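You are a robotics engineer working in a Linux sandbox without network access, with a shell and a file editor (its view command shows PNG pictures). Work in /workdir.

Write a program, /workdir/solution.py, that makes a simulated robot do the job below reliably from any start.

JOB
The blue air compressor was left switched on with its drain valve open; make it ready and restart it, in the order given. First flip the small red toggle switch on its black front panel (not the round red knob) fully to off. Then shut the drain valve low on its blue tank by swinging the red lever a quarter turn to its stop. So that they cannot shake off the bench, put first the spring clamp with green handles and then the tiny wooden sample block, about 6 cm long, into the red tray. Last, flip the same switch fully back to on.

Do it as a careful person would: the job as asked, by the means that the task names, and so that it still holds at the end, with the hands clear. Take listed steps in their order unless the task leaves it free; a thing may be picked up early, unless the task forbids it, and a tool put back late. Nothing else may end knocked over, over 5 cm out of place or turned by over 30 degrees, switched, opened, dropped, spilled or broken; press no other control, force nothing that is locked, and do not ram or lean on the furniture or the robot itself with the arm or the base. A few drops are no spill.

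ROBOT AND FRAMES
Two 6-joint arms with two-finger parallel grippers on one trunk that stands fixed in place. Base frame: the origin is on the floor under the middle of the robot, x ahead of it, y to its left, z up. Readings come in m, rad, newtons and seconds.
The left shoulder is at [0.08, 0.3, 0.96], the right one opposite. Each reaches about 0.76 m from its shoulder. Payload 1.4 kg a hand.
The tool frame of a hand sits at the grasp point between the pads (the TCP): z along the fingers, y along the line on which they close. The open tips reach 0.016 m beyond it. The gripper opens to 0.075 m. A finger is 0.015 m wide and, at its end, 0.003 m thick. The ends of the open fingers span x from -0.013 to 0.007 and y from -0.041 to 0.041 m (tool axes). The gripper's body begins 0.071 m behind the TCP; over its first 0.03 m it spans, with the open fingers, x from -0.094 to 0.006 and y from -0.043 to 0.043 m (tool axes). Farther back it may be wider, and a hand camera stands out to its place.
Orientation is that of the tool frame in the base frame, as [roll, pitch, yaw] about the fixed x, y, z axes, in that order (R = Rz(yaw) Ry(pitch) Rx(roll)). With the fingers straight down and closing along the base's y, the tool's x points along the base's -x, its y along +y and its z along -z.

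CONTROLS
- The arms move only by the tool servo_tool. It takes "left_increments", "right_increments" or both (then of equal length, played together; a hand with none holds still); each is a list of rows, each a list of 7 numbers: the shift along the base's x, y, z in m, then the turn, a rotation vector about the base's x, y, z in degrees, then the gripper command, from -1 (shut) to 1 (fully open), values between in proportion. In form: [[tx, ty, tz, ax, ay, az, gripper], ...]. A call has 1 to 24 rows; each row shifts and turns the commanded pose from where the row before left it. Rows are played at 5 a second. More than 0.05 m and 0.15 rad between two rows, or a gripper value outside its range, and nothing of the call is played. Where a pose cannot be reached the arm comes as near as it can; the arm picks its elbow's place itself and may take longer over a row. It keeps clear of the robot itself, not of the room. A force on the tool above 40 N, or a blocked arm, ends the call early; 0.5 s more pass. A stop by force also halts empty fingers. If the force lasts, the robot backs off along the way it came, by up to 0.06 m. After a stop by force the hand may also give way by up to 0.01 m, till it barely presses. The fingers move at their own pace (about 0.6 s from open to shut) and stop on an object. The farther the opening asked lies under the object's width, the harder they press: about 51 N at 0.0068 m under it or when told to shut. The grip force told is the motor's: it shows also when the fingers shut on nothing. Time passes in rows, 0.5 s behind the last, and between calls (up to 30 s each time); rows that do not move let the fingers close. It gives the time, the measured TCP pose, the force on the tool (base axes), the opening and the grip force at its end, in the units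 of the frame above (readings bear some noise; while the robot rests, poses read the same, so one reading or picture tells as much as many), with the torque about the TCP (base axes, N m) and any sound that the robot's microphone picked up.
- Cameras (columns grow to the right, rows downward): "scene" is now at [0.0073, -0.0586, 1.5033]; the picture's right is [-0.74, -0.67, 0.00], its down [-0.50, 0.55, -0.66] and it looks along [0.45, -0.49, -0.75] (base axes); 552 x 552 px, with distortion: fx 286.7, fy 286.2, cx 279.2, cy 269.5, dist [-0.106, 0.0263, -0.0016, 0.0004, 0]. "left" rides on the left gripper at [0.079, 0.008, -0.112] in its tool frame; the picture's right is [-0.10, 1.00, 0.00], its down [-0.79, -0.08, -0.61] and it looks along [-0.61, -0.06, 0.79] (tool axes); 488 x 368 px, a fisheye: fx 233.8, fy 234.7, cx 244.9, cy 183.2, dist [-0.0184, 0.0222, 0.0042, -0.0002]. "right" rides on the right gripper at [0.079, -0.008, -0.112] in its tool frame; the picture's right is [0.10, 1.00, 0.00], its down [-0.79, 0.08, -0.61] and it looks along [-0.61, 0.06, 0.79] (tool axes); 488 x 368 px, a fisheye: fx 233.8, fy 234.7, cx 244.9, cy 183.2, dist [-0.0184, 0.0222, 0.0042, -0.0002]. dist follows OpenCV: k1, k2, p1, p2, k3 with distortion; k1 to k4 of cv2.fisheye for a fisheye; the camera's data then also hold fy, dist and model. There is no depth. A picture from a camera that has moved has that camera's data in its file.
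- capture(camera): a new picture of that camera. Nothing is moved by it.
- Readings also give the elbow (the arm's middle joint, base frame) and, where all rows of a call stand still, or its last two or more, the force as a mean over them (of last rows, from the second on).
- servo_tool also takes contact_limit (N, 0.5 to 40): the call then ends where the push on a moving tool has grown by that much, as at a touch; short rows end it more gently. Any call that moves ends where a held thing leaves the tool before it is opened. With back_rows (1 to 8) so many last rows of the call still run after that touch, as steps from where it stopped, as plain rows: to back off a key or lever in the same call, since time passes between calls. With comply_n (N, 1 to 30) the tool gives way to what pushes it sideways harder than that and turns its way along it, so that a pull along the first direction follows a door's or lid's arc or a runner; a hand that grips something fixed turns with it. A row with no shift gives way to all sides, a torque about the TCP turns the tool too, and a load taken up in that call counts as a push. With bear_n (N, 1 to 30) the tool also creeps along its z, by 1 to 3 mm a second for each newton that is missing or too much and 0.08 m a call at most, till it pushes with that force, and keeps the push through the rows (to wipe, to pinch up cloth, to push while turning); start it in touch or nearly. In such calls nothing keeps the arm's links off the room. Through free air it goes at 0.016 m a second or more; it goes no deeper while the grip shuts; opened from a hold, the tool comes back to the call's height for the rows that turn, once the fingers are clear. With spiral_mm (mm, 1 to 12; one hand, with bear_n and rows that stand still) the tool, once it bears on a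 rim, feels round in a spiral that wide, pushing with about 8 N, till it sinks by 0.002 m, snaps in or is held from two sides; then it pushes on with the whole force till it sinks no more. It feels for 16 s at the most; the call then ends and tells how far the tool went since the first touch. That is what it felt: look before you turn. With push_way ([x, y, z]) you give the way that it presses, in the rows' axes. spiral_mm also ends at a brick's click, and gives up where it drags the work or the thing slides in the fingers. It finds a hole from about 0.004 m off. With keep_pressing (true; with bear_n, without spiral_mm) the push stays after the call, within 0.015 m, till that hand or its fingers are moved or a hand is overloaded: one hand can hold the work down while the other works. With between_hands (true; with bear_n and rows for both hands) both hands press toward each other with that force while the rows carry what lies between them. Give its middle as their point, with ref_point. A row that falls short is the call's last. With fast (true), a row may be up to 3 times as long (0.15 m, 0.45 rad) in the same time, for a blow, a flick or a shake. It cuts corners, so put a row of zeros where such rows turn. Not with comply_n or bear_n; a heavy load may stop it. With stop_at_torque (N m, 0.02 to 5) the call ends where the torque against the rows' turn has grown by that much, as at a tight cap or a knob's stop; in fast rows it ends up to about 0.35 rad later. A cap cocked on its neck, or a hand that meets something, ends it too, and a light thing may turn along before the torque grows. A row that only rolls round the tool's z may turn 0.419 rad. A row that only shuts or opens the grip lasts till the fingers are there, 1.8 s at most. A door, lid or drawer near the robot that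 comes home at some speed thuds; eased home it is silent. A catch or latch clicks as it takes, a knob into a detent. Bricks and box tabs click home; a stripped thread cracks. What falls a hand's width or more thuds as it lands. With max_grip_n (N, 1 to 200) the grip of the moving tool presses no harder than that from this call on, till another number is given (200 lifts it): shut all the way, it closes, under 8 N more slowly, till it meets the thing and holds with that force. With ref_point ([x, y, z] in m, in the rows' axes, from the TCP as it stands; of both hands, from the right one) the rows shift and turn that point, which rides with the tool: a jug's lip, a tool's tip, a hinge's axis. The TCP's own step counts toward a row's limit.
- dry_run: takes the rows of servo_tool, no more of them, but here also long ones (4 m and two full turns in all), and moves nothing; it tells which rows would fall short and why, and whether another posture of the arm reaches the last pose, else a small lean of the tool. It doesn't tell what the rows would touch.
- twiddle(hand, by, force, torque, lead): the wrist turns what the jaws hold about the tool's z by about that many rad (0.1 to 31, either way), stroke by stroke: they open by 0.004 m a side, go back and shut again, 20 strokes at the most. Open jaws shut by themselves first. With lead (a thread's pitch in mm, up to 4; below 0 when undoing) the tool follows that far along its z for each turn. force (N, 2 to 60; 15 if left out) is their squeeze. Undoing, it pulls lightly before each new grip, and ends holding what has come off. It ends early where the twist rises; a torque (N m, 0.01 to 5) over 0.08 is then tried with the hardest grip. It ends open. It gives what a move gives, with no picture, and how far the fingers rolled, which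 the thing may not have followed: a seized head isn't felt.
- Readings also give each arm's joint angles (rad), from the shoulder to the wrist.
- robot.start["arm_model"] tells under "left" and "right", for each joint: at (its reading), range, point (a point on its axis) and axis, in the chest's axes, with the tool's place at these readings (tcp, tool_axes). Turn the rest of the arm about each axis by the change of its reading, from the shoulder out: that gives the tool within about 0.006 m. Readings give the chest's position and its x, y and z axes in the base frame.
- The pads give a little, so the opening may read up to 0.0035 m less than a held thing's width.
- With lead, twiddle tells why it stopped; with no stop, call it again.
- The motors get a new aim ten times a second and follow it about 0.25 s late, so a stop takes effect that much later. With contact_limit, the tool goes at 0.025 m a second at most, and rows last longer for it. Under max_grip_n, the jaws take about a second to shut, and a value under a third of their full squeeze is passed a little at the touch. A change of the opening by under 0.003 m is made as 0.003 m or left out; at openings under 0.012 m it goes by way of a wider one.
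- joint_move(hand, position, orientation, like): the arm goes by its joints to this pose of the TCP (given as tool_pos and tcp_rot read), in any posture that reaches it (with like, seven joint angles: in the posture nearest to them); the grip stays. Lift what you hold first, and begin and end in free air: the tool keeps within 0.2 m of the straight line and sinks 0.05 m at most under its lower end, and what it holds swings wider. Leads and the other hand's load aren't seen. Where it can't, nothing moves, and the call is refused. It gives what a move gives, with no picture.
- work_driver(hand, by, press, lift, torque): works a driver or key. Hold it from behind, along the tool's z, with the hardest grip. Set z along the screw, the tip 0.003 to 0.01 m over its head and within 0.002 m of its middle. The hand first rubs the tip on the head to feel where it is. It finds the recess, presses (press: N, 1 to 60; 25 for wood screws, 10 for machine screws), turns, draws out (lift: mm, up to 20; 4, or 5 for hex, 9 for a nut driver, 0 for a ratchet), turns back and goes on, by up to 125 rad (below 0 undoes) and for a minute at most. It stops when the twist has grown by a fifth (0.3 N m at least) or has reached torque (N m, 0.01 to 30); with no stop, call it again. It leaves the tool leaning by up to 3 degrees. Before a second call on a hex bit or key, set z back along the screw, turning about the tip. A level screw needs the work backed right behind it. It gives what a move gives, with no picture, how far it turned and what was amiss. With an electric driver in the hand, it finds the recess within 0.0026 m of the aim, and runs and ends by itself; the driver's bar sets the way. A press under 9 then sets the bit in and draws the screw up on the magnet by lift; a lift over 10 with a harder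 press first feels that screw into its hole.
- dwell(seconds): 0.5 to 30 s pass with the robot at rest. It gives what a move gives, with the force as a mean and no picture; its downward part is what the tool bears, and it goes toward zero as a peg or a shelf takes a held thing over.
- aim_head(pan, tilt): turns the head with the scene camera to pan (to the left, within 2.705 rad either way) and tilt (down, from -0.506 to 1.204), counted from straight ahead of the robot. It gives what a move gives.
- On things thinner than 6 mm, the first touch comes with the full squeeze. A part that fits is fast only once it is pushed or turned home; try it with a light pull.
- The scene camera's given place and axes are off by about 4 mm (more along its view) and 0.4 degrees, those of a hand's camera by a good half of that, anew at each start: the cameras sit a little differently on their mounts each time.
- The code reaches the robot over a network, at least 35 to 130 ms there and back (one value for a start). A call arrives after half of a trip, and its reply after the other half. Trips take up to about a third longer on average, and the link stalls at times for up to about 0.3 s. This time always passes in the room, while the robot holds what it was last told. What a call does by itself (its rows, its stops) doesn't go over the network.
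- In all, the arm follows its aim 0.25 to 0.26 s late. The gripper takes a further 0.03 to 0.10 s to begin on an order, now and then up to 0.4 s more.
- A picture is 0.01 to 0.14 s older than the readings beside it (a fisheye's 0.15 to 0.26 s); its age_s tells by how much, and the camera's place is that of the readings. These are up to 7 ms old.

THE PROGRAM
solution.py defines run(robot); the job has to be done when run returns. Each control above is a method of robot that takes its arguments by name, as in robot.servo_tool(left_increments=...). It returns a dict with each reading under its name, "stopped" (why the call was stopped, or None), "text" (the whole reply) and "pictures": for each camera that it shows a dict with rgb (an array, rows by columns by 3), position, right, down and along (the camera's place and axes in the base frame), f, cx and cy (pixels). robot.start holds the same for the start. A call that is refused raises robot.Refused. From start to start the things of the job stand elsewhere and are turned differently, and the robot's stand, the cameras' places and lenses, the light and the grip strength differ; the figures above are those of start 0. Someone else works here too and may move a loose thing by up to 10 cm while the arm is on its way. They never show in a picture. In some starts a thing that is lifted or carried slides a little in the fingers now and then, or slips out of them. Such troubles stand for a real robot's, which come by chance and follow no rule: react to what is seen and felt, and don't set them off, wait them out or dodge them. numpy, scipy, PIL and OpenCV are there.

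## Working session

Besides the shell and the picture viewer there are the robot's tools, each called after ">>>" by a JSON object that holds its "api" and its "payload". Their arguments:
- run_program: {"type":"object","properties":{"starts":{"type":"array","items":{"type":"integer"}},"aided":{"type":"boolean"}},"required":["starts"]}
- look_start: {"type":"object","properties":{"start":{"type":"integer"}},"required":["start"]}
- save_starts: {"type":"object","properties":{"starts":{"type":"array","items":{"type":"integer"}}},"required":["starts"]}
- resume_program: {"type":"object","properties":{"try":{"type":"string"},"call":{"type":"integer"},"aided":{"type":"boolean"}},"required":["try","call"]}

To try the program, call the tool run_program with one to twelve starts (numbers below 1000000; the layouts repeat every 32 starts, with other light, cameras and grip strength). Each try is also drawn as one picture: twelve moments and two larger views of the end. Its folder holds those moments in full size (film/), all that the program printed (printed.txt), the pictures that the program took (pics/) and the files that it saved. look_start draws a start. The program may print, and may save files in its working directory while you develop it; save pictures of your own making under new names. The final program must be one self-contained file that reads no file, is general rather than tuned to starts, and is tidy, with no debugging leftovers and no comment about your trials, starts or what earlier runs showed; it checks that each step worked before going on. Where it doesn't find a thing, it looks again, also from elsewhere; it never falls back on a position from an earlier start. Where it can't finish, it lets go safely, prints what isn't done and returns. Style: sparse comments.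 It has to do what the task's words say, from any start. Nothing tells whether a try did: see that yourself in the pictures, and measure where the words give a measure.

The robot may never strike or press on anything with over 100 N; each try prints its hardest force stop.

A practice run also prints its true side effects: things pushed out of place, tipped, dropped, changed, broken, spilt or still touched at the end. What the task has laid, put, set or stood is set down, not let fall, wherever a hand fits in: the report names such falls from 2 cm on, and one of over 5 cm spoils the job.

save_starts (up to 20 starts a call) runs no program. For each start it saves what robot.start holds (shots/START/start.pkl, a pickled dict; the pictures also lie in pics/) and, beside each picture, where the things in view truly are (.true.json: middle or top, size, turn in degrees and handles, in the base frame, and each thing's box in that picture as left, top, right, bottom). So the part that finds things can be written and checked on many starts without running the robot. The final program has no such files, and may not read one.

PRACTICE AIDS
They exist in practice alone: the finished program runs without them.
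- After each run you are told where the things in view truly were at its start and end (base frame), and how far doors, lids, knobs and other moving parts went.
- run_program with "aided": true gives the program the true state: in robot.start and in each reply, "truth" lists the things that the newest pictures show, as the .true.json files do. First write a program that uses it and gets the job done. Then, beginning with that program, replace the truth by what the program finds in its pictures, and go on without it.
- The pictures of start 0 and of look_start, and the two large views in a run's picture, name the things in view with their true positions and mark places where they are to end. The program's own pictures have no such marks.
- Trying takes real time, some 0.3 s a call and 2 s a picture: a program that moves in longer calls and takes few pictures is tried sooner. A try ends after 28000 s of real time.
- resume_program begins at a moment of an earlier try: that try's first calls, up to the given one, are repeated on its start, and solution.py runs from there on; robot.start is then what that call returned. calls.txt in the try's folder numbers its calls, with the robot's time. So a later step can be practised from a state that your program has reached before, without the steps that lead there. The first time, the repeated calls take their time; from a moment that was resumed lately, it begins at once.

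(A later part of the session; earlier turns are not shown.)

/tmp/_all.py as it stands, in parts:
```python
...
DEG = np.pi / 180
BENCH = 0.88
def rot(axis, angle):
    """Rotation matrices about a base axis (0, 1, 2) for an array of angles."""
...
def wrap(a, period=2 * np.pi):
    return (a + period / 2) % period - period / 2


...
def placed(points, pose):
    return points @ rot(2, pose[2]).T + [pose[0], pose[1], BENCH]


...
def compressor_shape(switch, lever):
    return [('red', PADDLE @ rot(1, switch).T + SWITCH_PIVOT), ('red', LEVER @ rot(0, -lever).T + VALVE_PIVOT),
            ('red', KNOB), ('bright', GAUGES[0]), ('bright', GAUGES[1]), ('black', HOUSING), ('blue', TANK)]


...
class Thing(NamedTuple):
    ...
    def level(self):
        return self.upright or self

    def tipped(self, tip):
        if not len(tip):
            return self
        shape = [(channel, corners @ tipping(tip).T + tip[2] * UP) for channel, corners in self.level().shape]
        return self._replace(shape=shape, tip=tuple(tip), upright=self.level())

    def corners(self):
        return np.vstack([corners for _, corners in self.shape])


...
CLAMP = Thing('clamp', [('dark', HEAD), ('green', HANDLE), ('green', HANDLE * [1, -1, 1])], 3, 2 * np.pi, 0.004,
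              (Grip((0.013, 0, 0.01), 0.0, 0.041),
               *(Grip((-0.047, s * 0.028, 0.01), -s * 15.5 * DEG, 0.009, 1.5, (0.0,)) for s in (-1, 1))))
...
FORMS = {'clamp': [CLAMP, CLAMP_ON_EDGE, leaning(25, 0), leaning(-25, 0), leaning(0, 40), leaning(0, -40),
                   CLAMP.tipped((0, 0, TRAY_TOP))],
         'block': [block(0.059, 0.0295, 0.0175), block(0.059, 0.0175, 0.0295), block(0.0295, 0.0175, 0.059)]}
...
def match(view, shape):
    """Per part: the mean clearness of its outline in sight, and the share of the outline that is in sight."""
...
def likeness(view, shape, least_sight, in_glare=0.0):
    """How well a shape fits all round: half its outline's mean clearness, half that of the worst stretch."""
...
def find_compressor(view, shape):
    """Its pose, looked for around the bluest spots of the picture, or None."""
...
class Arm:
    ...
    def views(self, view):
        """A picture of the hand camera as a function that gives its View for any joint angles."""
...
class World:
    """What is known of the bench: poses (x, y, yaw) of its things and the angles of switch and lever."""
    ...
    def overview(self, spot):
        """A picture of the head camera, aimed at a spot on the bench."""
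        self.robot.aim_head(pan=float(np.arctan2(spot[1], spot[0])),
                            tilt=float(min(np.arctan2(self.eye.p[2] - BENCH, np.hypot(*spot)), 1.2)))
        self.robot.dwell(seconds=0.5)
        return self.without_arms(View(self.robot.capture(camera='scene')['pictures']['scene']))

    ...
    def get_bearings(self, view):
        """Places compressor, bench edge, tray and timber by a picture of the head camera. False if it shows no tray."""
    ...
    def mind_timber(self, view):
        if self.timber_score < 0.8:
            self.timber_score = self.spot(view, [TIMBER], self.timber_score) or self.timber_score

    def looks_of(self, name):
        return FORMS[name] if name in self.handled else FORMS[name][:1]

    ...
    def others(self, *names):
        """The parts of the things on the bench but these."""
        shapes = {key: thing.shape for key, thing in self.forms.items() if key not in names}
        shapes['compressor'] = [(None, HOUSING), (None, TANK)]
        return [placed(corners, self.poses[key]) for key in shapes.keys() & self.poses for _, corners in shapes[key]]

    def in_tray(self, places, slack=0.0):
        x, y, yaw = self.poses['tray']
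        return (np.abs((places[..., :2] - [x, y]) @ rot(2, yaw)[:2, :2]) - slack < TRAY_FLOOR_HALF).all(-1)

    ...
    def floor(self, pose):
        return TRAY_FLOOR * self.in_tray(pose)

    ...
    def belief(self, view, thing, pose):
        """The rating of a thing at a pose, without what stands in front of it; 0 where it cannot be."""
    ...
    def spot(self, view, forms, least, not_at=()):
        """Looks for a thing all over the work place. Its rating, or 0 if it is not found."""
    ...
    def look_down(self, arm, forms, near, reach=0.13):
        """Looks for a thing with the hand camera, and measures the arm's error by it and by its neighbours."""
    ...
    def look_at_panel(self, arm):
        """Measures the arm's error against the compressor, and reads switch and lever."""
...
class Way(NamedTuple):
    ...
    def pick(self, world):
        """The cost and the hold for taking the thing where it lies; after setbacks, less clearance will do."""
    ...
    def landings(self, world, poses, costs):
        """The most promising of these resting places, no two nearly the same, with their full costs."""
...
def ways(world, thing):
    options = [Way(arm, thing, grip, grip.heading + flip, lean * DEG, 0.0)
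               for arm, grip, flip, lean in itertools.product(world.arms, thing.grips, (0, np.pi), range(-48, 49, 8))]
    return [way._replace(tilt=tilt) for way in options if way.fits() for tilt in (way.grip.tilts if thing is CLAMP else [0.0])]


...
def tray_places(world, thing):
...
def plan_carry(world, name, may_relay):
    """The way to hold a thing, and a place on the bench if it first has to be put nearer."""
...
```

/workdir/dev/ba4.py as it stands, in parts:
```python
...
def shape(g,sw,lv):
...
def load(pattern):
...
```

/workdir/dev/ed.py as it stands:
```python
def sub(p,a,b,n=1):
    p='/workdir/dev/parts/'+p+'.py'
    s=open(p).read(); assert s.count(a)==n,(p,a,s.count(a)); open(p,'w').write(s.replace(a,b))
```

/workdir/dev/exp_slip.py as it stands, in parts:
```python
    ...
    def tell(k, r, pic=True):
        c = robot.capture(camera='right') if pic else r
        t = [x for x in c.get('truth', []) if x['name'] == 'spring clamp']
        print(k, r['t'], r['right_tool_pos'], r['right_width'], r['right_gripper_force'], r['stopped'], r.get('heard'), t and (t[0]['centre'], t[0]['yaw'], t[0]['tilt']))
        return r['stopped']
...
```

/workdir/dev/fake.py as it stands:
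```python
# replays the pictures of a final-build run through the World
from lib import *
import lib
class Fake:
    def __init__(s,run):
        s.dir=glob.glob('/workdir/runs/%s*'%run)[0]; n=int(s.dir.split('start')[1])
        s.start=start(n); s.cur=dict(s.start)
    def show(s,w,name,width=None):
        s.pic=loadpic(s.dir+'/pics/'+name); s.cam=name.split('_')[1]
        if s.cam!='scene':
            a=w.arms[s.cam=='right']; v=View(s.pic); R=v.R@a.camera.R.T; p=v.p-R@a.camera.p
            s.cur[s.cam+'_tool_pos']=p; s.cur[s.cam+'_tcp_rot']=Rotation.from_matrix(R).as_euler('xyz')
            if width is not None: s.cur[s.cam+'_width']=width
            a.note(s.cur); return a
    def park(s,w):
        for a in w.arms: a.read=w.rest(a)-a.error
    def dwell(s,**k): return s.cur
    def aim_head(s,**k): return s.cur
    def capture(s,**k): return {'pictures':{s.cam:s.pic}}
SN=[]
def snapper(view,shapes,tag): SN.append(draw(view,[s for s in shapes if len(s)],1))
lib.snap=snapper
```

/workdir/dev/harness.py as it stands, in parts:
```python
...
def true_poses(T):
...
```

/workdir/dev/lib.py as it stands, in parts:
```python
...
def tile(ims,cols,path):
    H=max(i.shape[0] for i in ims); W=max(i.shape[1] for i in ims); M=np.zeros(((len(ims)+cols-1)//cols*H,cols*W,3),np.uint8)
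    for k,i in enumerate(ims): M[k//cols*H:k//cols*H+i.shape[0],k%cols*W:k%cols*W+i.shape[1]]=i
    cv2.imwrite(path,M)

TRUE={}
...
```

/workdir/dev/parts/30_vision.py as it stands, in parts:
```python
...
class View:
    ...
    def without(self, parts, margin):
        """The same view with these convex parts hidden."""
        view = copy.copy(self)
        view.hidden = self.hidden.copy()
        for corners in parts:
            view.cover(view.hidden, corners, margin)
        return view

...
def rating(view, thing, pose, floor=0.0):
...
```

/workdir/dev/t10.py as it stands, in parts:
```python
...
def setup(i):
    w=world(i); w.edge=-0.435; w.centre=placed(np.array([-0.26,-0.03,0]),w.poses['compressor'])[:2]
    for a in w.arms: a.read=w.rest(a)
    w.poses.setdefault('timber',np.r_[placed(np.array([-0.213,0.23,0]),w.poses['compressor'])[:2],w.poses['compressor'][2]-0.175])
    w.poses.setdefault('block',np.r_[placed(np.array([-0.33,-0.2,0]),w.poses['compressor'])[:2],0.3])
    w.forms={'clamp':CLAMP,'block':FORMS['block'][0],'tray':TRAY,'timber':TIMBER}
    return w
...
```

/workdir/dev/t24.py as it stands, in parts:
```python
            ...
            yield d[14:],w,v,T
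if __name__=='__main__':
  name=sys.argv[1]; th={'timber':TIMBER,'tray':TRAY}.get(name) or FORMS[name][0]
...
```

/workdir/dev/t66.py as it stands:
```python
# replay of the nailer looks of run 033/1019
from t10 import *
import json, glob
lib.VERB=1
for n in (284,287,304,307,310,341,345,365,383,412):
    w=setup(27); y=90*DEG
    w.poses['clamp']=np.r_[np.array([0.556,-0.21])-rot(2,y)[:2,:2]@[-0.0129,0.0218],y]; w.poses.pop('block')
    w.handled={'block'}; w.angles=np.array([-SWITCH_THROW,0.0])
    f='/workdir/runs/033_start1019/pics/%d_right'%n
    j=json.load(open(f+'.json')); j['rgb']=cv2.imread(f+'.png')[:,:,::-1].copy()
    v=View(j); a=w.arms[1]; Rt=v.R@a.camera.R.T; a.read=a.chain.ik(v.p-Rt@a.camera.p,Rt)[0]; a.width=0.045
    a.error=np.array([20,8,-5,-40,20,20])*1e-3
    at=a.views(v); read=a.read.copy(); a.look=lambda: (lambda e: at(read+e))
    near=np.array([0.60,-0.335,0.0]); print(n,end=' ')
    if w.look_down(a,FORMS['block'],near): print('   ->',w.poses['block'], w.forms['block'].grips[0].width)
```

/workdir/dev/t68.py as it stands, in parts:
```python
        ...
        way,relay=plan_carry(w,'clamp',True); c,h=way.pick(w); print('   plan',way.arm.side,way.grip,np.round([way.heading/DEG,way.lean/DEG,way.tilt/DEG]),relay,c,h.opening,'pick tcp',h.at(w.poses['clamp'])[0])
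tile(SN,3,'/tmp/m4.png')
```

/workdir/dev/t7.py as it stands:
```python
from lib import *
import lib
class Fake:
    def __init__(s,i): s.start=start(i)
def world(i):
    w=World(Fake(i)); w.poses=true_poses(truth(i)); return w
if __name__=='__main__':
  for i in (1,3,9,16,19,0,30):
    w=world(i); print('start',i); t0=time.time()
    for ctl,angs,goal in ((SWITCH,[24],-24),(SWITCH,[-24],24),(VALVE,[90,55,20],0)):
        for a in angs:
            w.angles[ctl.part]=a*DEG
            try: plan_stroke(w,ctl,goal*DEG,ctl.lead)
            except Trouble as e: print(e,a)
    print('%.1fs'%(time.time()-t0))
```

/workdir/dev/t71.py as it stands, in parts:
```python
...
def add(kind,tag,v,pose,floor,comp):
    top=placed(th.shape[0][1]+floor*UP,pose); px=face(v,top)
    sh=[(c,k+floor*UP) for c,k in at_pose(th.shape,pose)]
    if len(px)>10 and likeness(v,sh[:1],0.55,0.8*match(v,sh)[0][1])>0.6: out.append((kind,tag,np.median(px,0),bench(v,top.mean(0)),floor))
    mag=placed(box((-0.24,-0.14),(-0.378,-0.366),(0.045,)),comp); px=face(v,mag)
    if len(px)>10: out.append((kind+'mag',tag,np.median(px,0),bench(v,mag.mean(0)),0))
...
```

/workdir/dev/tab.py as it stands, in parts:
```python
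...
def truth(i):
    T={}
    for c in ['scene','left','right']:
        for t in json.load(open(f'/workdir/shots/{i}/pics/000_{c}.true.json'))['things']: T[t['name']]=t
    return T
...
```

```bash
cd /workdir/dev && sed -i 's/box((-0.24,-0.14),(-0.378,-0.366),(0.045,))/box((-0.23,-0.14),(-0.376,-0.364),(0.036,))/' t71.py && (timeout 560 python t71.py head & timeout 560 python t71.py hand; wait) && python - <<'EOF'
import pickle,numpy as np,cv2
D=pickle.load(open('/tmp/col_head.pkl','rb'))+pickle.load(open('/tmp/col_hand.pkl','rb'))
im=np.full((900,1400,3),255,np.uint8)
col={'head':(0,160,0),'hand':(255,0,0),'headmag':(0,160,255),'handmag':(0,0,255)}
np.set_printoptions(precision=2,suppress=True,linewidth=160)
for k in col:
    A=np.array([np.r_[d[2],d[3]] for d in D if d[0]==k]); A=A[np.isfinite(A).all(1)&(A[:,:3].sum(1)>0.5*A[:,3:].sum(1))]
    br,gr,Br,Gr=A[:,2]/A[:,0],A[:,1]/A[:,0],A[:,5]/A[:,3],A[:,4]/A[:,3]
    P=[0,1,5,25,50,75,95,99,100]
    print(k,len(A)); print('  b/r',np.percentile(br,P),'\n  g/r',np.percentile(gr,P),'\n  rel b/r',np.percentile(br/Br,P),'\n  rel g/r',np.percentile(gr/Gr,P),'\n  bench b/r',np.percentile(Br,P))
    for a,x,y,u,v in zip(A,Br,br,Gr,gr):
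        cv2.circle(im,(int((x-0.5)*1200),int(900-(y-0.55)*1100)),4 if a[0]<250 else 2,col[k],1)
        cv2.circle(im,(int(700+(u-0.75)*2000),int(900-(v-0.75)*1800)),4 if a[0]<250 else 2,col[k],1)
for y in (0.8,0.95,1.1): cv2.line(im,(0,int(900-(y-0.55)*1100)),(680,int(900-(y-0.55)*1100)),(0,0,0)); cv2.putText(im,str(y),(2,int(895-(y-0.55)*1100)),0,.5,(0,0,0))
for x in (0.6,0.7,0.8,0.9,1.0): cv2.line(im,(int((x-0.5)*1200),0),(int((x-0.5)*1200),900),(200,200,200)); cv2.putText(im,str(x),(int((x-0.5)*1200),890),0,.5,(0,0,0))
cv2.drawMarker(im,(int((0.779-0.5)*1200),int(900-(1.023-0.55)*1100)),(0,0,0))
cv2.imwrite('/tmp/m6.png',im)
EOF
```

```text
373
616
head 182
  b/r [0.62 0.64 0.67 0.72 0.77 0.84 0.94 0.97 0.99] 
  g/r [0.8  0.83 0.86 0.9  0.93 0.97 1.   1.   1.01] 
  rel b/r [0.83 0.91 1.   1.14 1.2  1.24 1.31 1.38 1.39] 
  rel g/r [0.9  0.92 0.95 1.02 1.05 1.08 1.11 1.14 1.15] 
  bench b/r [0.48 0.54 0.57 0.6  0.66 0.73 0.79 0.84 0.89]
hand 408
  b/r [0.57 0.59 0.62 0.71 0.76 0.78 0.85 0.89 1.  ] 
  g/r [0.68 0.81 0.82 0.89 0.91 0.93 0.99 1.   1.01] 
  rel b/r [0.7  0.76 0.97 1.07 1.12 1.19 1.26 1.29 1.34] 
  rel g/r [0.81 0.82 0.9  1.   1.03 1.06 1.09 1.1  1.17] 
  bench b/r [0.47 0.52 0.54 0.61 0.68 0.72 0.78 0.85 0.95]
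headmag 175
  b/r [0.66 0.8  0.88 0.93 0.99 1.03 1.12 1.14 1.14] 
  g/r [0.66 0.83 0.92 0.97 1.   1.02 1.07 1.09 1.1 ] 
  rel b/r [0.84 1.   1.07 1.22 1.31 1.41 1.55 1.71 1.74] 
  rel g/r [0.69 0.9  0.99 1.02 1.06 1.14 1.2  1.25 1.26] 
  bench b/r [0.5  0.57 0.64 0.7  0.75 0.8  0.88 0.92 0.93]
handmag 158
  b/r [0.23 0.23 0.26 0.56 0.9  0.99 1.09 1.13 1.15] 
  g/r [0.28 0.29 0.3  0.59 0.94 1.   1.05 1.06 1.07] 
  rel b/r [0.33 0.35 0.41 0.8  1.24 1.47 1.68 1.76 1.79] 
  rel g/r [0.29 0.33 0.37 0.69 1.03 1.16 1.22 1.27 1.3 ] 
  bench b/r [0.47 0.49 0.55 0.62 0.68 0.74 0.8  0.87 0.94]
```

View /tmp/m6.png

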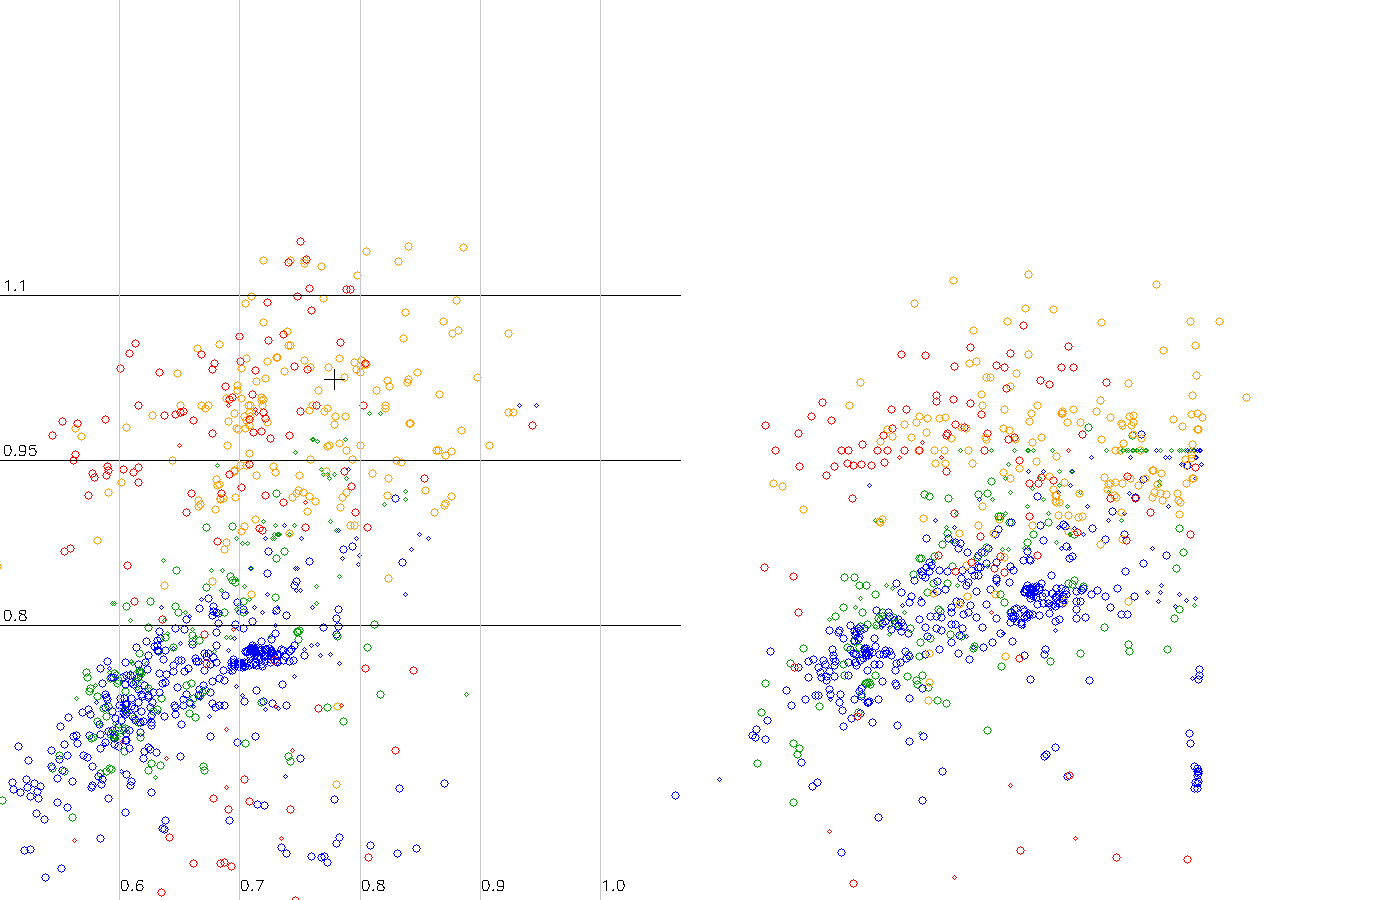

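```bash
cd /workdir/dev && cat > t72.py <<'EOF'
from fake import *
r=Fake('048_start1083'); w=World(r); lib.TRUE.update(true_poses(truth(1083)))
r.park(w); r.show(w,'009_scene'); pose=find_compressor(w.overview(w.centre),compressor_shape(*w.angles))
w.poses['compressor'],w.centre=pose,placed(np.array([-0.26,-0.03,0]),pose)[:2]
r.park(w); r.show(w,'014_scene'); v=w.overview(w.centre); w.get_bearings(v); w.mind_timber(w.eye)
for n in FORMS: w.spot(v,w.looks_of(n),.62)
for f,wd in (('019_right',.03),('023_right',.03),('122_right',.03)):
    a=r.show(w,f,wd); w.look_at_panel(a)
w.handled.add('clamp')
for f,wd in (('198_right',.057),('201_right',.057),('224_right',.057),('227_right',.057)):
    r.park(w); r.show(w,'194_scene'); v=w.overview(w.centre); w.get_bearings(v); lib.VERB=0; w.spot(v,w.looks_of('clamp'),.8); lib.VERB=1; w.spot(v,w.looks_of('block'),.62)
    a=r.show(w,f,wd); w.look_down(a,w.looks_of('block'),w.poses['block'])
EOF
echo BEFORE; python t72.py | grep look | cut -c1-170; python t66.py | cut -c1-150
python - <<'EOF'
from ed import sub
sub('30_vision', '''def woody(view, corners, brightness, most_red):
    """Whether what these corners enclose is mostly of the colour of wood, and so bright against the picture."""''',
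'''def woody(view, corners, brightness, most_red, most_blue=1.15):
    """Whether what these corners enclose is mostly of the colour of wood, and so bright against the picture."""''')
sub('30_vision', "    warm = (r > 0.92 * np.maximum(g, b)) & ((b < 0.95 * r) | (r > 250))\n",
 "    warm = (g < 1.15 * r) & ((b < most_blue * r) | (r > 250))\n")
sub('30_vision', '''    # Where glare drowns the edges of the top, the shaded sides have to tell.
    return likeness(view, shape[:1], 0.55, 0.8 * match(view, shape)[0][1])
''', '''    grey = not woody(view, top, 0.6, 0.5, 0.95)  # as metal is, but also wood in a cold light
    # Where glare drowns the edges of the top, the shaded sides have to tell.
    return likeness(view, shape[:1], 0.55, 0.8 * match(view, shape)[0][1]) - 0.15 * grey
''')
EOF
echo AFTER; python t72.py | grep look | cut -c1-170; python t66.py | cut -c1-150
```

```text
BEFORE
look block NOT SEEN 0.15
look block NOT SEEN 0.25
look block NOT SEEN 0.26
look block NOT SEEN 0.15
284 look block NOT SEEN 0.64
287 look block NOT SEEN 0.55
304 look block NOT SEEN 0.15
307 look block NOT SEEN 0.53
310 look block NOT SEEN 0.38
341 look block NOT SEEN 0.15
345 look block NOT SEEN 0.62
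365 look block NOT SEEN 0.29
383 look block NOT SEEN 0.61
412 look block NOT SEEN 0.15
AFTER
look block right 0.93 []  marks 6 [ -2. -10.   7. -32.   8.  13.] dp [6. 1. 4.] change [ 1.  0. -1.] off 7 -2 -0
look block right 0.94 []  marks 6 [ -9. -11.  26. -54.   2.  -3.] dp [ 7. -3. -3.] change [ 2. -1. -1.] off 8 -4 1
look block right 0.92 []  marks 6 [ -5. -19.  19. -42.   2.   3.] dp [5. 0. 4.] change [ 1. -1. -1.] off 7 -4 0
look block right 0.95 []  marks 6 [ -8. -14.  29. -57.   4.  -1.] dp [ 7. -3. -3.] change [ 2. -1. -1.] off 8 -4 0
284 look block NOT SEEN 0.64
287 look block NOT SEEN 0.58
304 look block NOT SEEN 0.72
307 look block NOT SEEN 0.76
310 look block NOT SEEN 0.68
341 look block NOT SEEN 0.73
345 look block NOT SEEN 0.62
365 look block NOT SEEN 0.68
383 look block NOT SEEN 0.66
412 look block NOT SEEN 0.15
```

```bash
cd /workdir/dev && cp parts_v31/30_vision.py parts/ && python - <<'EOF'
from ed import sub
sub('30_vision', 'def woody(view, corners, brightness, most_red):', 'def woody(view, corners, brightness, most_red, cast):')
sub('30_vision', "    warm = (r > 0.92 * np.maximum(g, b)) & ((b < 0.95 * r) | (r > 250))\n",
 "    warm = (g < (1.09 + cast) * r) & ((b < (0.95 + cast) * r) | (r > 250))\n")
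sub('30_vision', "def rating(view, thing, pose, floor=0.0):", "def rating(view, thing, pose, floor=0.0, trusted=False):")
sub('30_vision', """    if not (woody(view, top, 0.6, 0.5) and woody(view, body, 0.2, np.inf)):
""", """    cast = 0.25 * trusted  # a cold light makes wood as grey as metal; that passes only where the block is known to lie
    if not (woody(view, top, 0.6, 0.5, cast) and woody(view, body, 0.2, np.inf, cast)):
""")
sub('60_world', "    def belief(self, view, thing, pose):", "    def belief(self, view, thing, pose, trusted=False):")
sub('60_world', """        return rating(view.without(screens + self.others(thing.name, 'tray', 'timber', 'block'), 0), thing, pose, self.floor(pose))
""", """        view = view.without(screens + self.others(thing.name, 'tray', 'timber', 'block'), 0)
        return rating(view, thing, pose, self.floor(pose), trusted)
""")
sub('60_world', """            expected = np.hypot(*(x[6:8] - near[:2])) < 0.025 and abs(wrap(x[8] - near[2], thing.period)) < 0.2
            score = self.belief(views(x[:6]), thing, x[6:]) + 0.15 * expected
""", """            close = np.hypot(*(x[6:8] - near[:2])) < 0.025
            expected = close and abs(wrap(x[8] - near[2], thing.period)) < 0.2
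            score = self.belief(views(x[:6]), thing, x[6:], close and trusted) + 0.15 * expected
""")
sub('60_world', """        searched = views(error).without(self.others(name, 'tray', 'clamp', 'block'), 2)
""", """        searched = views(error).without(self.others(name, 'tray', 'clamp', 'block'), 2)
        trusted = not self.hunch and all(np.hypot(*(near - place)[:2]) > 0.03 for place in self.refuted)
""")
EOF
sed -i 's/w.handled={.block.};/w.handled={"block"}; w.hunch=True;/' t66.py
python t72.py | grep look | cut -c1-170; python t66.py | cut -c1-150
cd ..; P=runs/048_start1058/pics; python dev/mont.py /tmp/m5.png 3 1 $P/134_scene.png:100,80,552,448 $P/139_right.png $P/146_left.png $P/152_right.png $P/158_left.png $P/164_right.png $P/168_right.png $P/171_right.png $P/196_right.png; sed -n 100,175p runs/048_start1058/calls.txt | tr '\n' ';'
```

```text
look block right 1.08 []  marks 6 [ -2. -10.   7. -32.   8.  13.] dp [6. 1. 4.] change [ 1.  0. -1.] off 7 -2 -0
look block right 1.09 []  marks 6 [ -9. -11.  26. -54.   2.  -3.] dp [ 7. -3. -3.] change [ 2. -1. -1.] off 8 -4 1
look block right 1.07 []  marks 6 [ -5. -19.  19. -42.   2.   3.] dp [5. 0. 4.] change [ 1. -1. -1.] off 7 -4 0
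look block right 1.10 []  marks 6 [ -8. -14.  29. -57.   4.  -1.] dp [ 7. -3. -3.] change [ 2. -1. -1.] off 8 -4 0
284 look block NOT SEEN 0.64
287 look block NOT SEEN 0.55
304 look block NOT SEEN 0.15
307 look block NOT SEEN 0.53
310 look block NOT SEEN 0.38
341 look block NOT SEEN 0.15
345 look block NOT SEEN 0.62
365 look block NOT SEEN 0.29
383 look block NOT SEEN 0.61
412 look block NOT SEEN 0.15
100 165.8 s servo_tool;101 166.8 s servo_tool;102 167.8 s servo_tool;103 168.6 s servo_tool;104 170.1 s servo_tool;105 171.8 s servo_tool;106 177.1 s servo_tool;107 177.9 s joint_move;108 182.8 s servo_tool;109 183.9 s aim_head;110 185.0 s dwell;111 185.0 s capture;112 218.2 s servo_tool;113 221.4 s servo_tool;114 222.5 s dwell;115 222.5 s capture;116 243.1 s servo_tool;117 246.1 s servo_tool;118 247.0 s joint_move;119 252.6 s servo_tool;120 253.6 s dwell;121 253.7 s capture;122 271.1 s servo_tool;123 274.4 s servo_tool;124 277.6 s servo_tool;125 278.7 s dwell;126 278.8 s capture;127 297.6 s servo_tool;128 300.7 s servo_tool;129 306.4 s servo_tool;130 307.5 s dwell;131 307.5 s capture;132 325.0 s servo_tool;133 328.4 s servo_tool;134 331.7 s servo_tool;135 332.8 s dwell;136 332.9 s capture;137 349.9 s servo_tool;138 351.0 s dwell;139 351.0 s capture;140 367.1 s servo_tool;141 368.2 s dwell;142 368.3 s capture;143 381.9 s servo_tool;144 384.9 s servo_tool;145 385.9 s aim_head;146 387.0 s dwell;147 387.1 s capture;148 421.2 s servo_tool;149 422.3 s dwell;150 422.4 s capture;151 425.1 s servo_tool;152 426.2 s dwell;153 426.2 s capture;154 428.8 s servo_tool;155 429.8 s servo_tool;156 430.8 s servo_tool;157 431.8 s servo_tool;158 432.9 s servo_tool;159 433.9 s servo_tool;160 434.7 s servo_tool;161 435.7 s servo_tool;162 437.6 s servo_tool;163 439.6 s servo_tool;164 440.6 s dwell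;165 440.7 s capture;166 442.1 s dwell;167 442.2 s capture;168 445.0 s servo_tool;169 446.0 s servo_tool;170 447.6 s servo_tool;171 448.5 s servo_tool;172 449.7 s servo_tool;173 450.7 s servo_tool;174 452.3 s servo_tool;175 453.4 s servo_tool;
```

View /tmp/m5.png

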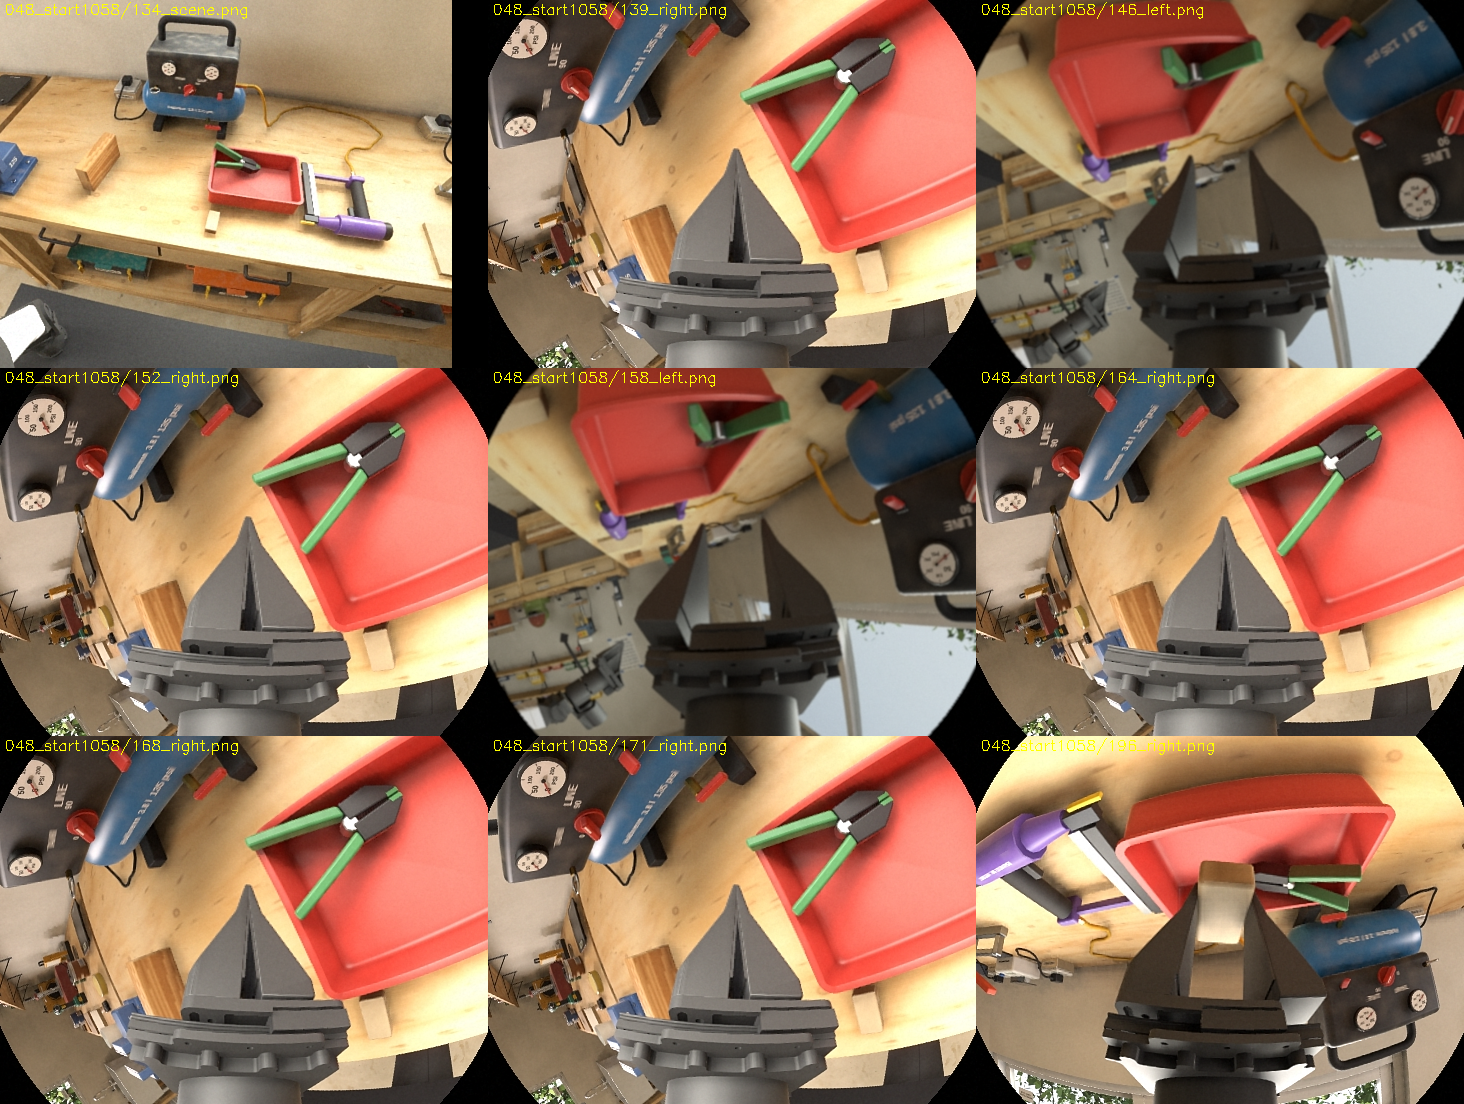

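```bash
cd /workdir/dev && cat > t73.py <<'EOF'
from fake import *
def prep():
    r=Fake('048_start1058'); w=World(r); lib.TRUE.update(true_poses(truth(1058))); lib.VERB=0
    r.park(w); r.show(w,'009_scene'); pose=find_compressor(w.overview(w.centre),compressor_shape(*w.angles))
    w.poses['compressor'],w.centre=pose,placed(np.array([-0.26,-0.03,0]),pose)[:2]
    r.park(w); r.show(w,'014_scene'); v=w.overview(w.centre); w.get_bearings(v); w.mind_timber(w.eye)
    for n in FORMS: w.spot(v,w.looks_of(n),.62)
    for f,wd in (('018_left',.03),('021_left',.03),('102_left',.03)):
        a=r.show(w,f,wd); w.look_at_panel(a)
    r.park(w); r.show(w,'108_scene'); v=w.overview(w.centre); w.get_bearings(v); w.spot(v,w.looks_of('clamp'),.62)
    for f in ('113_right','117_right'):
        a=r.show(w,f,.069); w.look_down(a,w.looks_of('clamp'),w.poses['clamp'])
    lib.VERB=1; w.handled.add('clamp'); w.poses.pop('clamp'); w.setbacks=1
    r.park(w); r.show(w,'134_scene'); v=w.overview(w.centre); w.get_bearings(v); w.spot(v,w.looks_of('clamp'),.62)
    return r,w
def table(w):
    thing=w.forms['clamp'].level(); free,options=tray_places(w,thing),ways(w,thing)
    taking=np.array([way.pick(w)[0] for way in options]); laying=np.array([way.landings(w,*free)[1].min(initial=np.inf) for way in options])
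    print('  options',len(options),'takeable',np.isfinite(taking).sum(),'layable',np.isfinite(laying).sum(),'both',np.isfinite(taking+laying).sum())
    for k in taking.argsort()[:6]:
        o=options[k]
        if np.isfinite(taking[k]): print('    ',o.arm.side,o.grip.middle,'head %.0f lean %.0f tilt %.0f take %.2f lay %.2f'%(o.heading/DEG,o.lean/DEG,o.tilt/DEG,taking[k],laying[k]))
if __name__=='__main__':
  r,w=prep(); SN.clear()
  for f,wd in (('139_right',.0),('146_left',.03),('152_right',.0),('158_left',.03),('164_right',0.),('168_right',0.)):
    r.park(w); a=r.show(w,f,wd); print(f); w.look_down(a,w.looks_of('clamp'),w.poses['clamp'],0.17); print('  pose',w.poses['clamp'],'tray',w.poses['tray']); table(w); w.setbacks+=1
    try: plan_carry(w,'clamp',True)
    except Exception as e: print('  ',repr(e)[:80])
  tile(SN,3,'/tmp/m4.png')
EOF
sed -i 's/^def prep():/World.confirm=lambda s,n:True\ndef prep():/' t73.py; timeout 570 python t73.py | cut -c1-170
```

```text
spot tray [0.66 0.   0.   0.  ] off -1 2 1
spot timber [0. 0. 0. 0.] 
spot clamp [0.54 0.54 0.53 0.52] off 141 -208 34
139_right
look clamp right 0.95 [ 8.  3. 38.]  marks 5 [ 29. -17.   8. -19. -29.  10.] dp [-10.  20.   7.] change [-4. -2. -3.] off 136 -210 30
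spot timber [0. 0. 0. 0.] 
  pose [ 0.604 -0.053  4.839] tray [ 0.557 -0.093  1.584]
  options 230 takeable 1 layable 96 both 1
     left (-0.047, -0.028, 0.01) head 16 lean -48 tilt 0 take 4.70 lay 4.50
carry clamp left cost 10.51 pick 4.70 lay 7.03 (best 1.75) lean -48 tilt 0 width 0.009  RELAY
146_left
look clamp left 0.85 [23.  4. 21.]  marks 6 [ 16.  -4.  11.  40. -16.  15.] dp [-2. 14. -9.] change [5. 0. 1.] off 141 -210 32
spot timber [0. 0. 0. 0.] 
  pose [ 0.609 -0.053  4.861] tray [ 0.557 -0.093  1.584]
  options 230 takeable 0 layable 95 both 0
   Trouble('the clamp is out of reach')
152_right
look clamp right 0.95 [ 7.  3. 40.]  marks 5 [ 30. -20.  15. -22. -28.  12.] dp [-10.  20.   7.] change [-6. -0. -1.] off 136 -210 30
spot timber [0. 0. 0. 0.] 
  pose [ 0.604 -0.053  4.838] tray [ 0.557 -0.093  1.584]
  options 230 takeable 1 layable 95 both 1
     left (-0.047, -0.028, 0.01) head 16 lean -48 tilt 0 take 4.69 lay 7.04
carry clamp left cost 9.90 pick 4.69 lay 7.04 (best 1.78) lean -48 tilt 0 width 0.009  RELAY
158_left
look clamp left 0.86 [23.  4. 22.]  marks 6 [ 17.  -5.  14.  38. -15.  16.] dp [-1. 15. -9.] change [6. 0. 2.] off 142 -210 32
spot timber [0. 0. 0. 0.] 
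  pose [ 0.61  -0.052  4.867] tray [ 0.557 -0.093  1.584]
  options 230 takeable 0 layable 94 both 0
   Trouble('the clamp is out of reach')
164_right
look clamp right 0.97 [15.  1. 33.]  marks 5 [ 27. -22.  23. -30. -30.  12.] dp [-9. 19.  6.] change [-5.  2. -1.] off 137 -208 31
spot timber [0. 0. 0. 0.] 
  pose [ 0.604 -0.051  4.856] tray [ 0.557 -0.093  1.584]
  options 230 takeable 0 layable 95 both 0
   Trouble('the clamp is out of reach')
168_right
look clamp right 0.93 [14.  2. 33.]  marks 5 [ 29. -24.  27. -31. -27.  10.] dp [-10.  19.   6.] change [-0. -0. -0.] off 136 -208 31
spot timber [0. 0. 0. 0.] 
  pose [ 0.604 -0.051  4.854] tray [ 0.557 -0.093  1.584]
  options 230 takeable 0 layable 95 both 0
   Trouble('the clamp is out of reach')
```

View /tmp/m4.png

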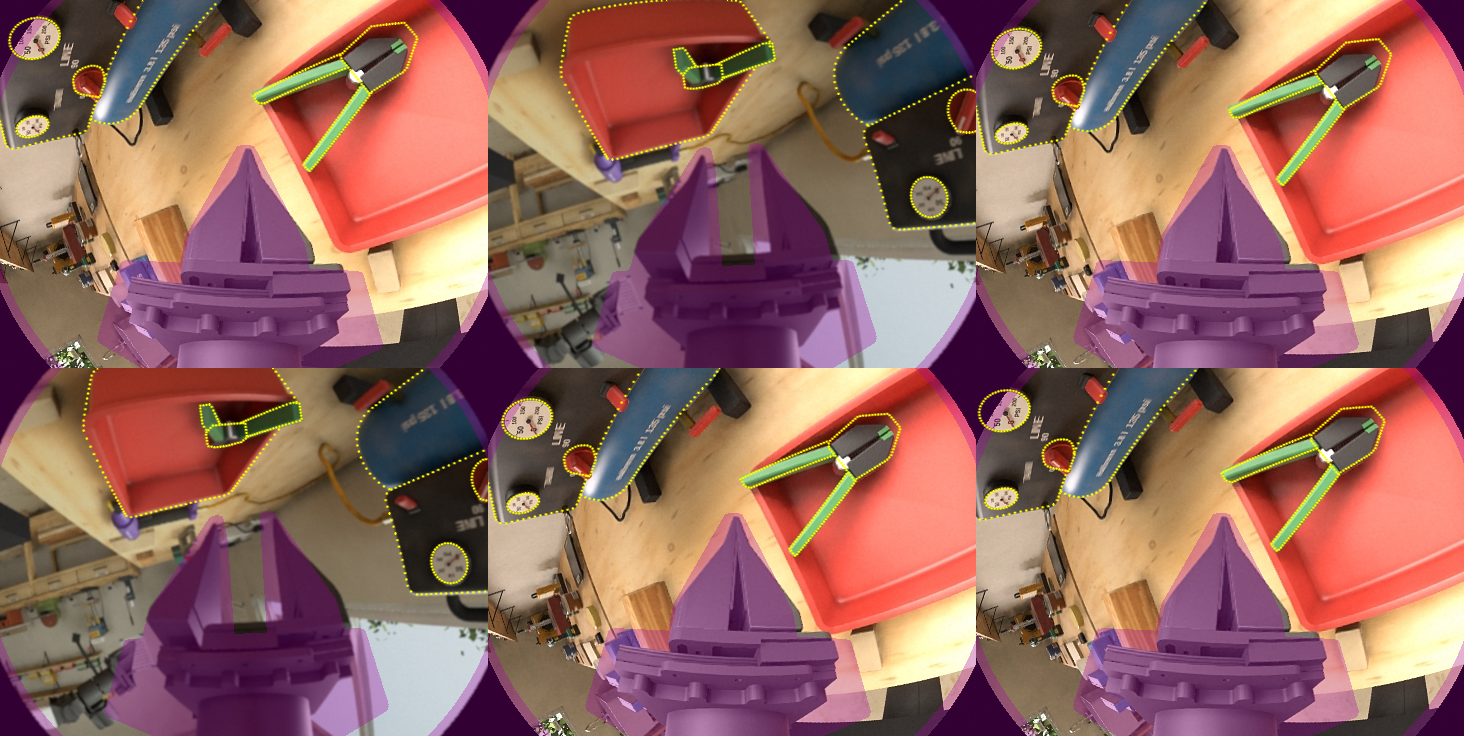

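```bash
cd /workdir/dev; cat exp_drop.py; cat exp_relay.py; cat build.py; cat > t74.py <<'EOF'
# share of clamp poses in the tray (flat and leaning) that can be taken up again
from t10 import *
lib.VERB=0
rng=np.random.default_rng(1)
def cases(w,n):
    tray=w.poses['tray']; out=[]
    while len(out)<n:
        kind=len(out)%3
        th=[CLAMP,CLAMP.tipped((23*DEG,0,0.025)),CLAMP.tipped((-30*DEG,0,0.046))][kind]
        pose=np.r_[tray[:2]+rot(2,tray[2])[:2,:2]@rng.uniform([-.12,-.09],[.12,.09]),rng.uniform(0,6.28)]
        C=placed(th.corners(),pose); low=C[:,2]<BENCH+0.055
        if not w.in_tray(C[low],0.003).all(): continue
        if kind and w.in_tray(C[~low],-0.002).all(): continue
        out.append((kind,th,pose))
    return out
for i in eval(sys.argv[1]):
    w=setup(i); w.setbacks=2; res={0:[],1:[],2:[]}
    w.poses['clamp']=w.poses['tray'].copy(); free,options=tray_places(w,CLAMP),ways(w,CLAMP)
    lay=np.array([way.landings(w,*free)[1].min(initial=np.inf) for way in options])
    for kind,th,pose in cases(w,int(sys.argv[2])):
        w.forms['clamp'],w.poses['clamp']=th,pose
        t=np.array([way.pick(w)[0] for way in options]); res[kind].append('%4.1f'%t.min() if np.isfinite(t.min()) else '  --')
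    print(i,np.round(w.poses['tray'][:2],2),' | '.join(' '.join(res[k]) for k in res),flush=True)
EOF
(timeout 500 python t74.py "[0,1,2,7]" 18 > /tmp/c0.txt & timeout 500 python t74.py "[10,15,24,30]" 18 > /tmp/c1.txt; wait; cat /tmp/c0.txt /tmp/c1.txt)
```

```text
LIMIT[0] = 200


def run(robot):
    world = World(robot); world.wake(); world.survey()
    rng = np.random.default_rng(int(robot.start['pictures']['scene']['rgb'].sum()))
    for k in range(6):
        if 'clamp' not in world.poses: locate(world, 'clamp')
        way, relay = plan_carry(world, 'clamp', True)
        if take(world, way):
            if relay is None: break
            lay(world, way, relay)
        let_go(world)
    arm, pose = way.arm, berth(world, way)
    while True:
        p = pose + rng.uniform(-1, 1, 3) * [0.08, 0.1, 0.6]
        if arm.solve(*way.hold().at(p))[1] > 0.05: break
    arm.travel(way.joints(world, way.hold(), p, 0.11), world.poses)
    arm.open_to(0.075); arm.load = []
    robot.dwell(seconds=1)
    arm.go(arm.raised(arm.q, 0.05))
    world.employ(None); world.overview(world.centre)
    t = STATE['truth']['spring clamp']
    trace('DROPPED', t['centre'], t['yaw'], t['tilt'], t['foot_top_z'])
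    try:
        put_in_tray(world, 'clamp')
        print('mended', world.mended)
    except Trouble as e:
        print('FAILED', e)
    world.employ(None)
def run(robot):
    start = dict(robot.start)
    start.setdefault('arm_model', pickle.load(open('/workdir/shots/11/start.pkl', 'rb'))['arm_model']) if 'arm_model' not in start else None
    start['pictures'] = {c: robot.capture(camera=c)['pictures'][c] for c in ('left', 'right', 'scene')}
    robot.start = start
    world = World(robot)
    world.angles = np.array([SWITCH_THROW, 0.0]); world.handled = {'clamp', 'block'}
    world.centre = np.array([0.48, 0.19])
    world.survey()
    print(world.forms.get('clamp', CLAMP).slope)
    put_in_tray(world, 'clamp')
    world.employ(None)
import sys,glob,re
src=''.join(open(f).read() for f in sorted(glob.glob('/workdir/dev/parts/*.py')))
if sys.argv[1:]==['final']:
    src=''.join(l for l in src.splitlines(True) if not l.rstrip().endswith('# dev'))
else:
    src+=open('/workdir/dev/harness.py').read()
    for f in sys.argv[1:]: src+='\n\n'+open(f).read()
    src+='\n\nrun = spied(run)\n'
open('/workdir/solution.py','w').write(src); compile(src,'solution.py','exec'); print(len(src.splitlines()),'lines')
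0 [ 0.4 -0.6]  0.3  0.4  0.4  1.5  1.6  0.2 |  2.0  1.0  1.7  1.7  0.2  1.7 |  2.3  1.7  1.2  1.0  0.2  1.0
1 [0.56 0.  ]  2.3  1.7  1.9  2.1  2.9  1.9 |  2.2  1.9  2.3  1.8  1.3  4.2 |   --  2.9   --  1.6  4.0  3.0
2 [ 0.56 -0.1 ]  1.4  1.1   --  2.7  2.4  1.0 |  1.1  2.5  3.1  4.0  1.4  1.6 |  0.7  3.1  2.6  2.1  1.9  1.2
7 [0.6 0.4]   --  6.4  1.2  1.9  0.4  1.7 |  1.4  3.3  1.0  0.8  2.4  2.8 |   --  1.9  3.8  2.3   --  1.2
10 [ 0.4 -0.6]  0.3  0.4  0.4  1.5  1.6  0.2 |  2.0  1.0  1.7  1.7  0.2  1.7 |  2.3  1.7  1.2  1.0  0.2  1.0
15 [ 0.56 -0.14]  1.6  1.0  1.0  0.9  1.1  0.4 |  1.9  2.4   --  1.7  0.2  0.3 |  4.1  0.9  3.2  3.2  2.1  1.9
24 [ 0.56 -0.2 ]  1.2  1.1  1.2  1.5  1.9  0.8 |  0.9  2.8  2.4  3.9  1.2  1.6 |  0.7  2.2  1.8  2.0  2.0  1.4
30 [ 0.55 -0.13]  0.8  0.4  2.2  0.8  0.4  0.4 |  2.5  0.9  0.2  1.6  0.9  1.3 |  0.8  0.7  1.3  2.7  1.7  1.7
```

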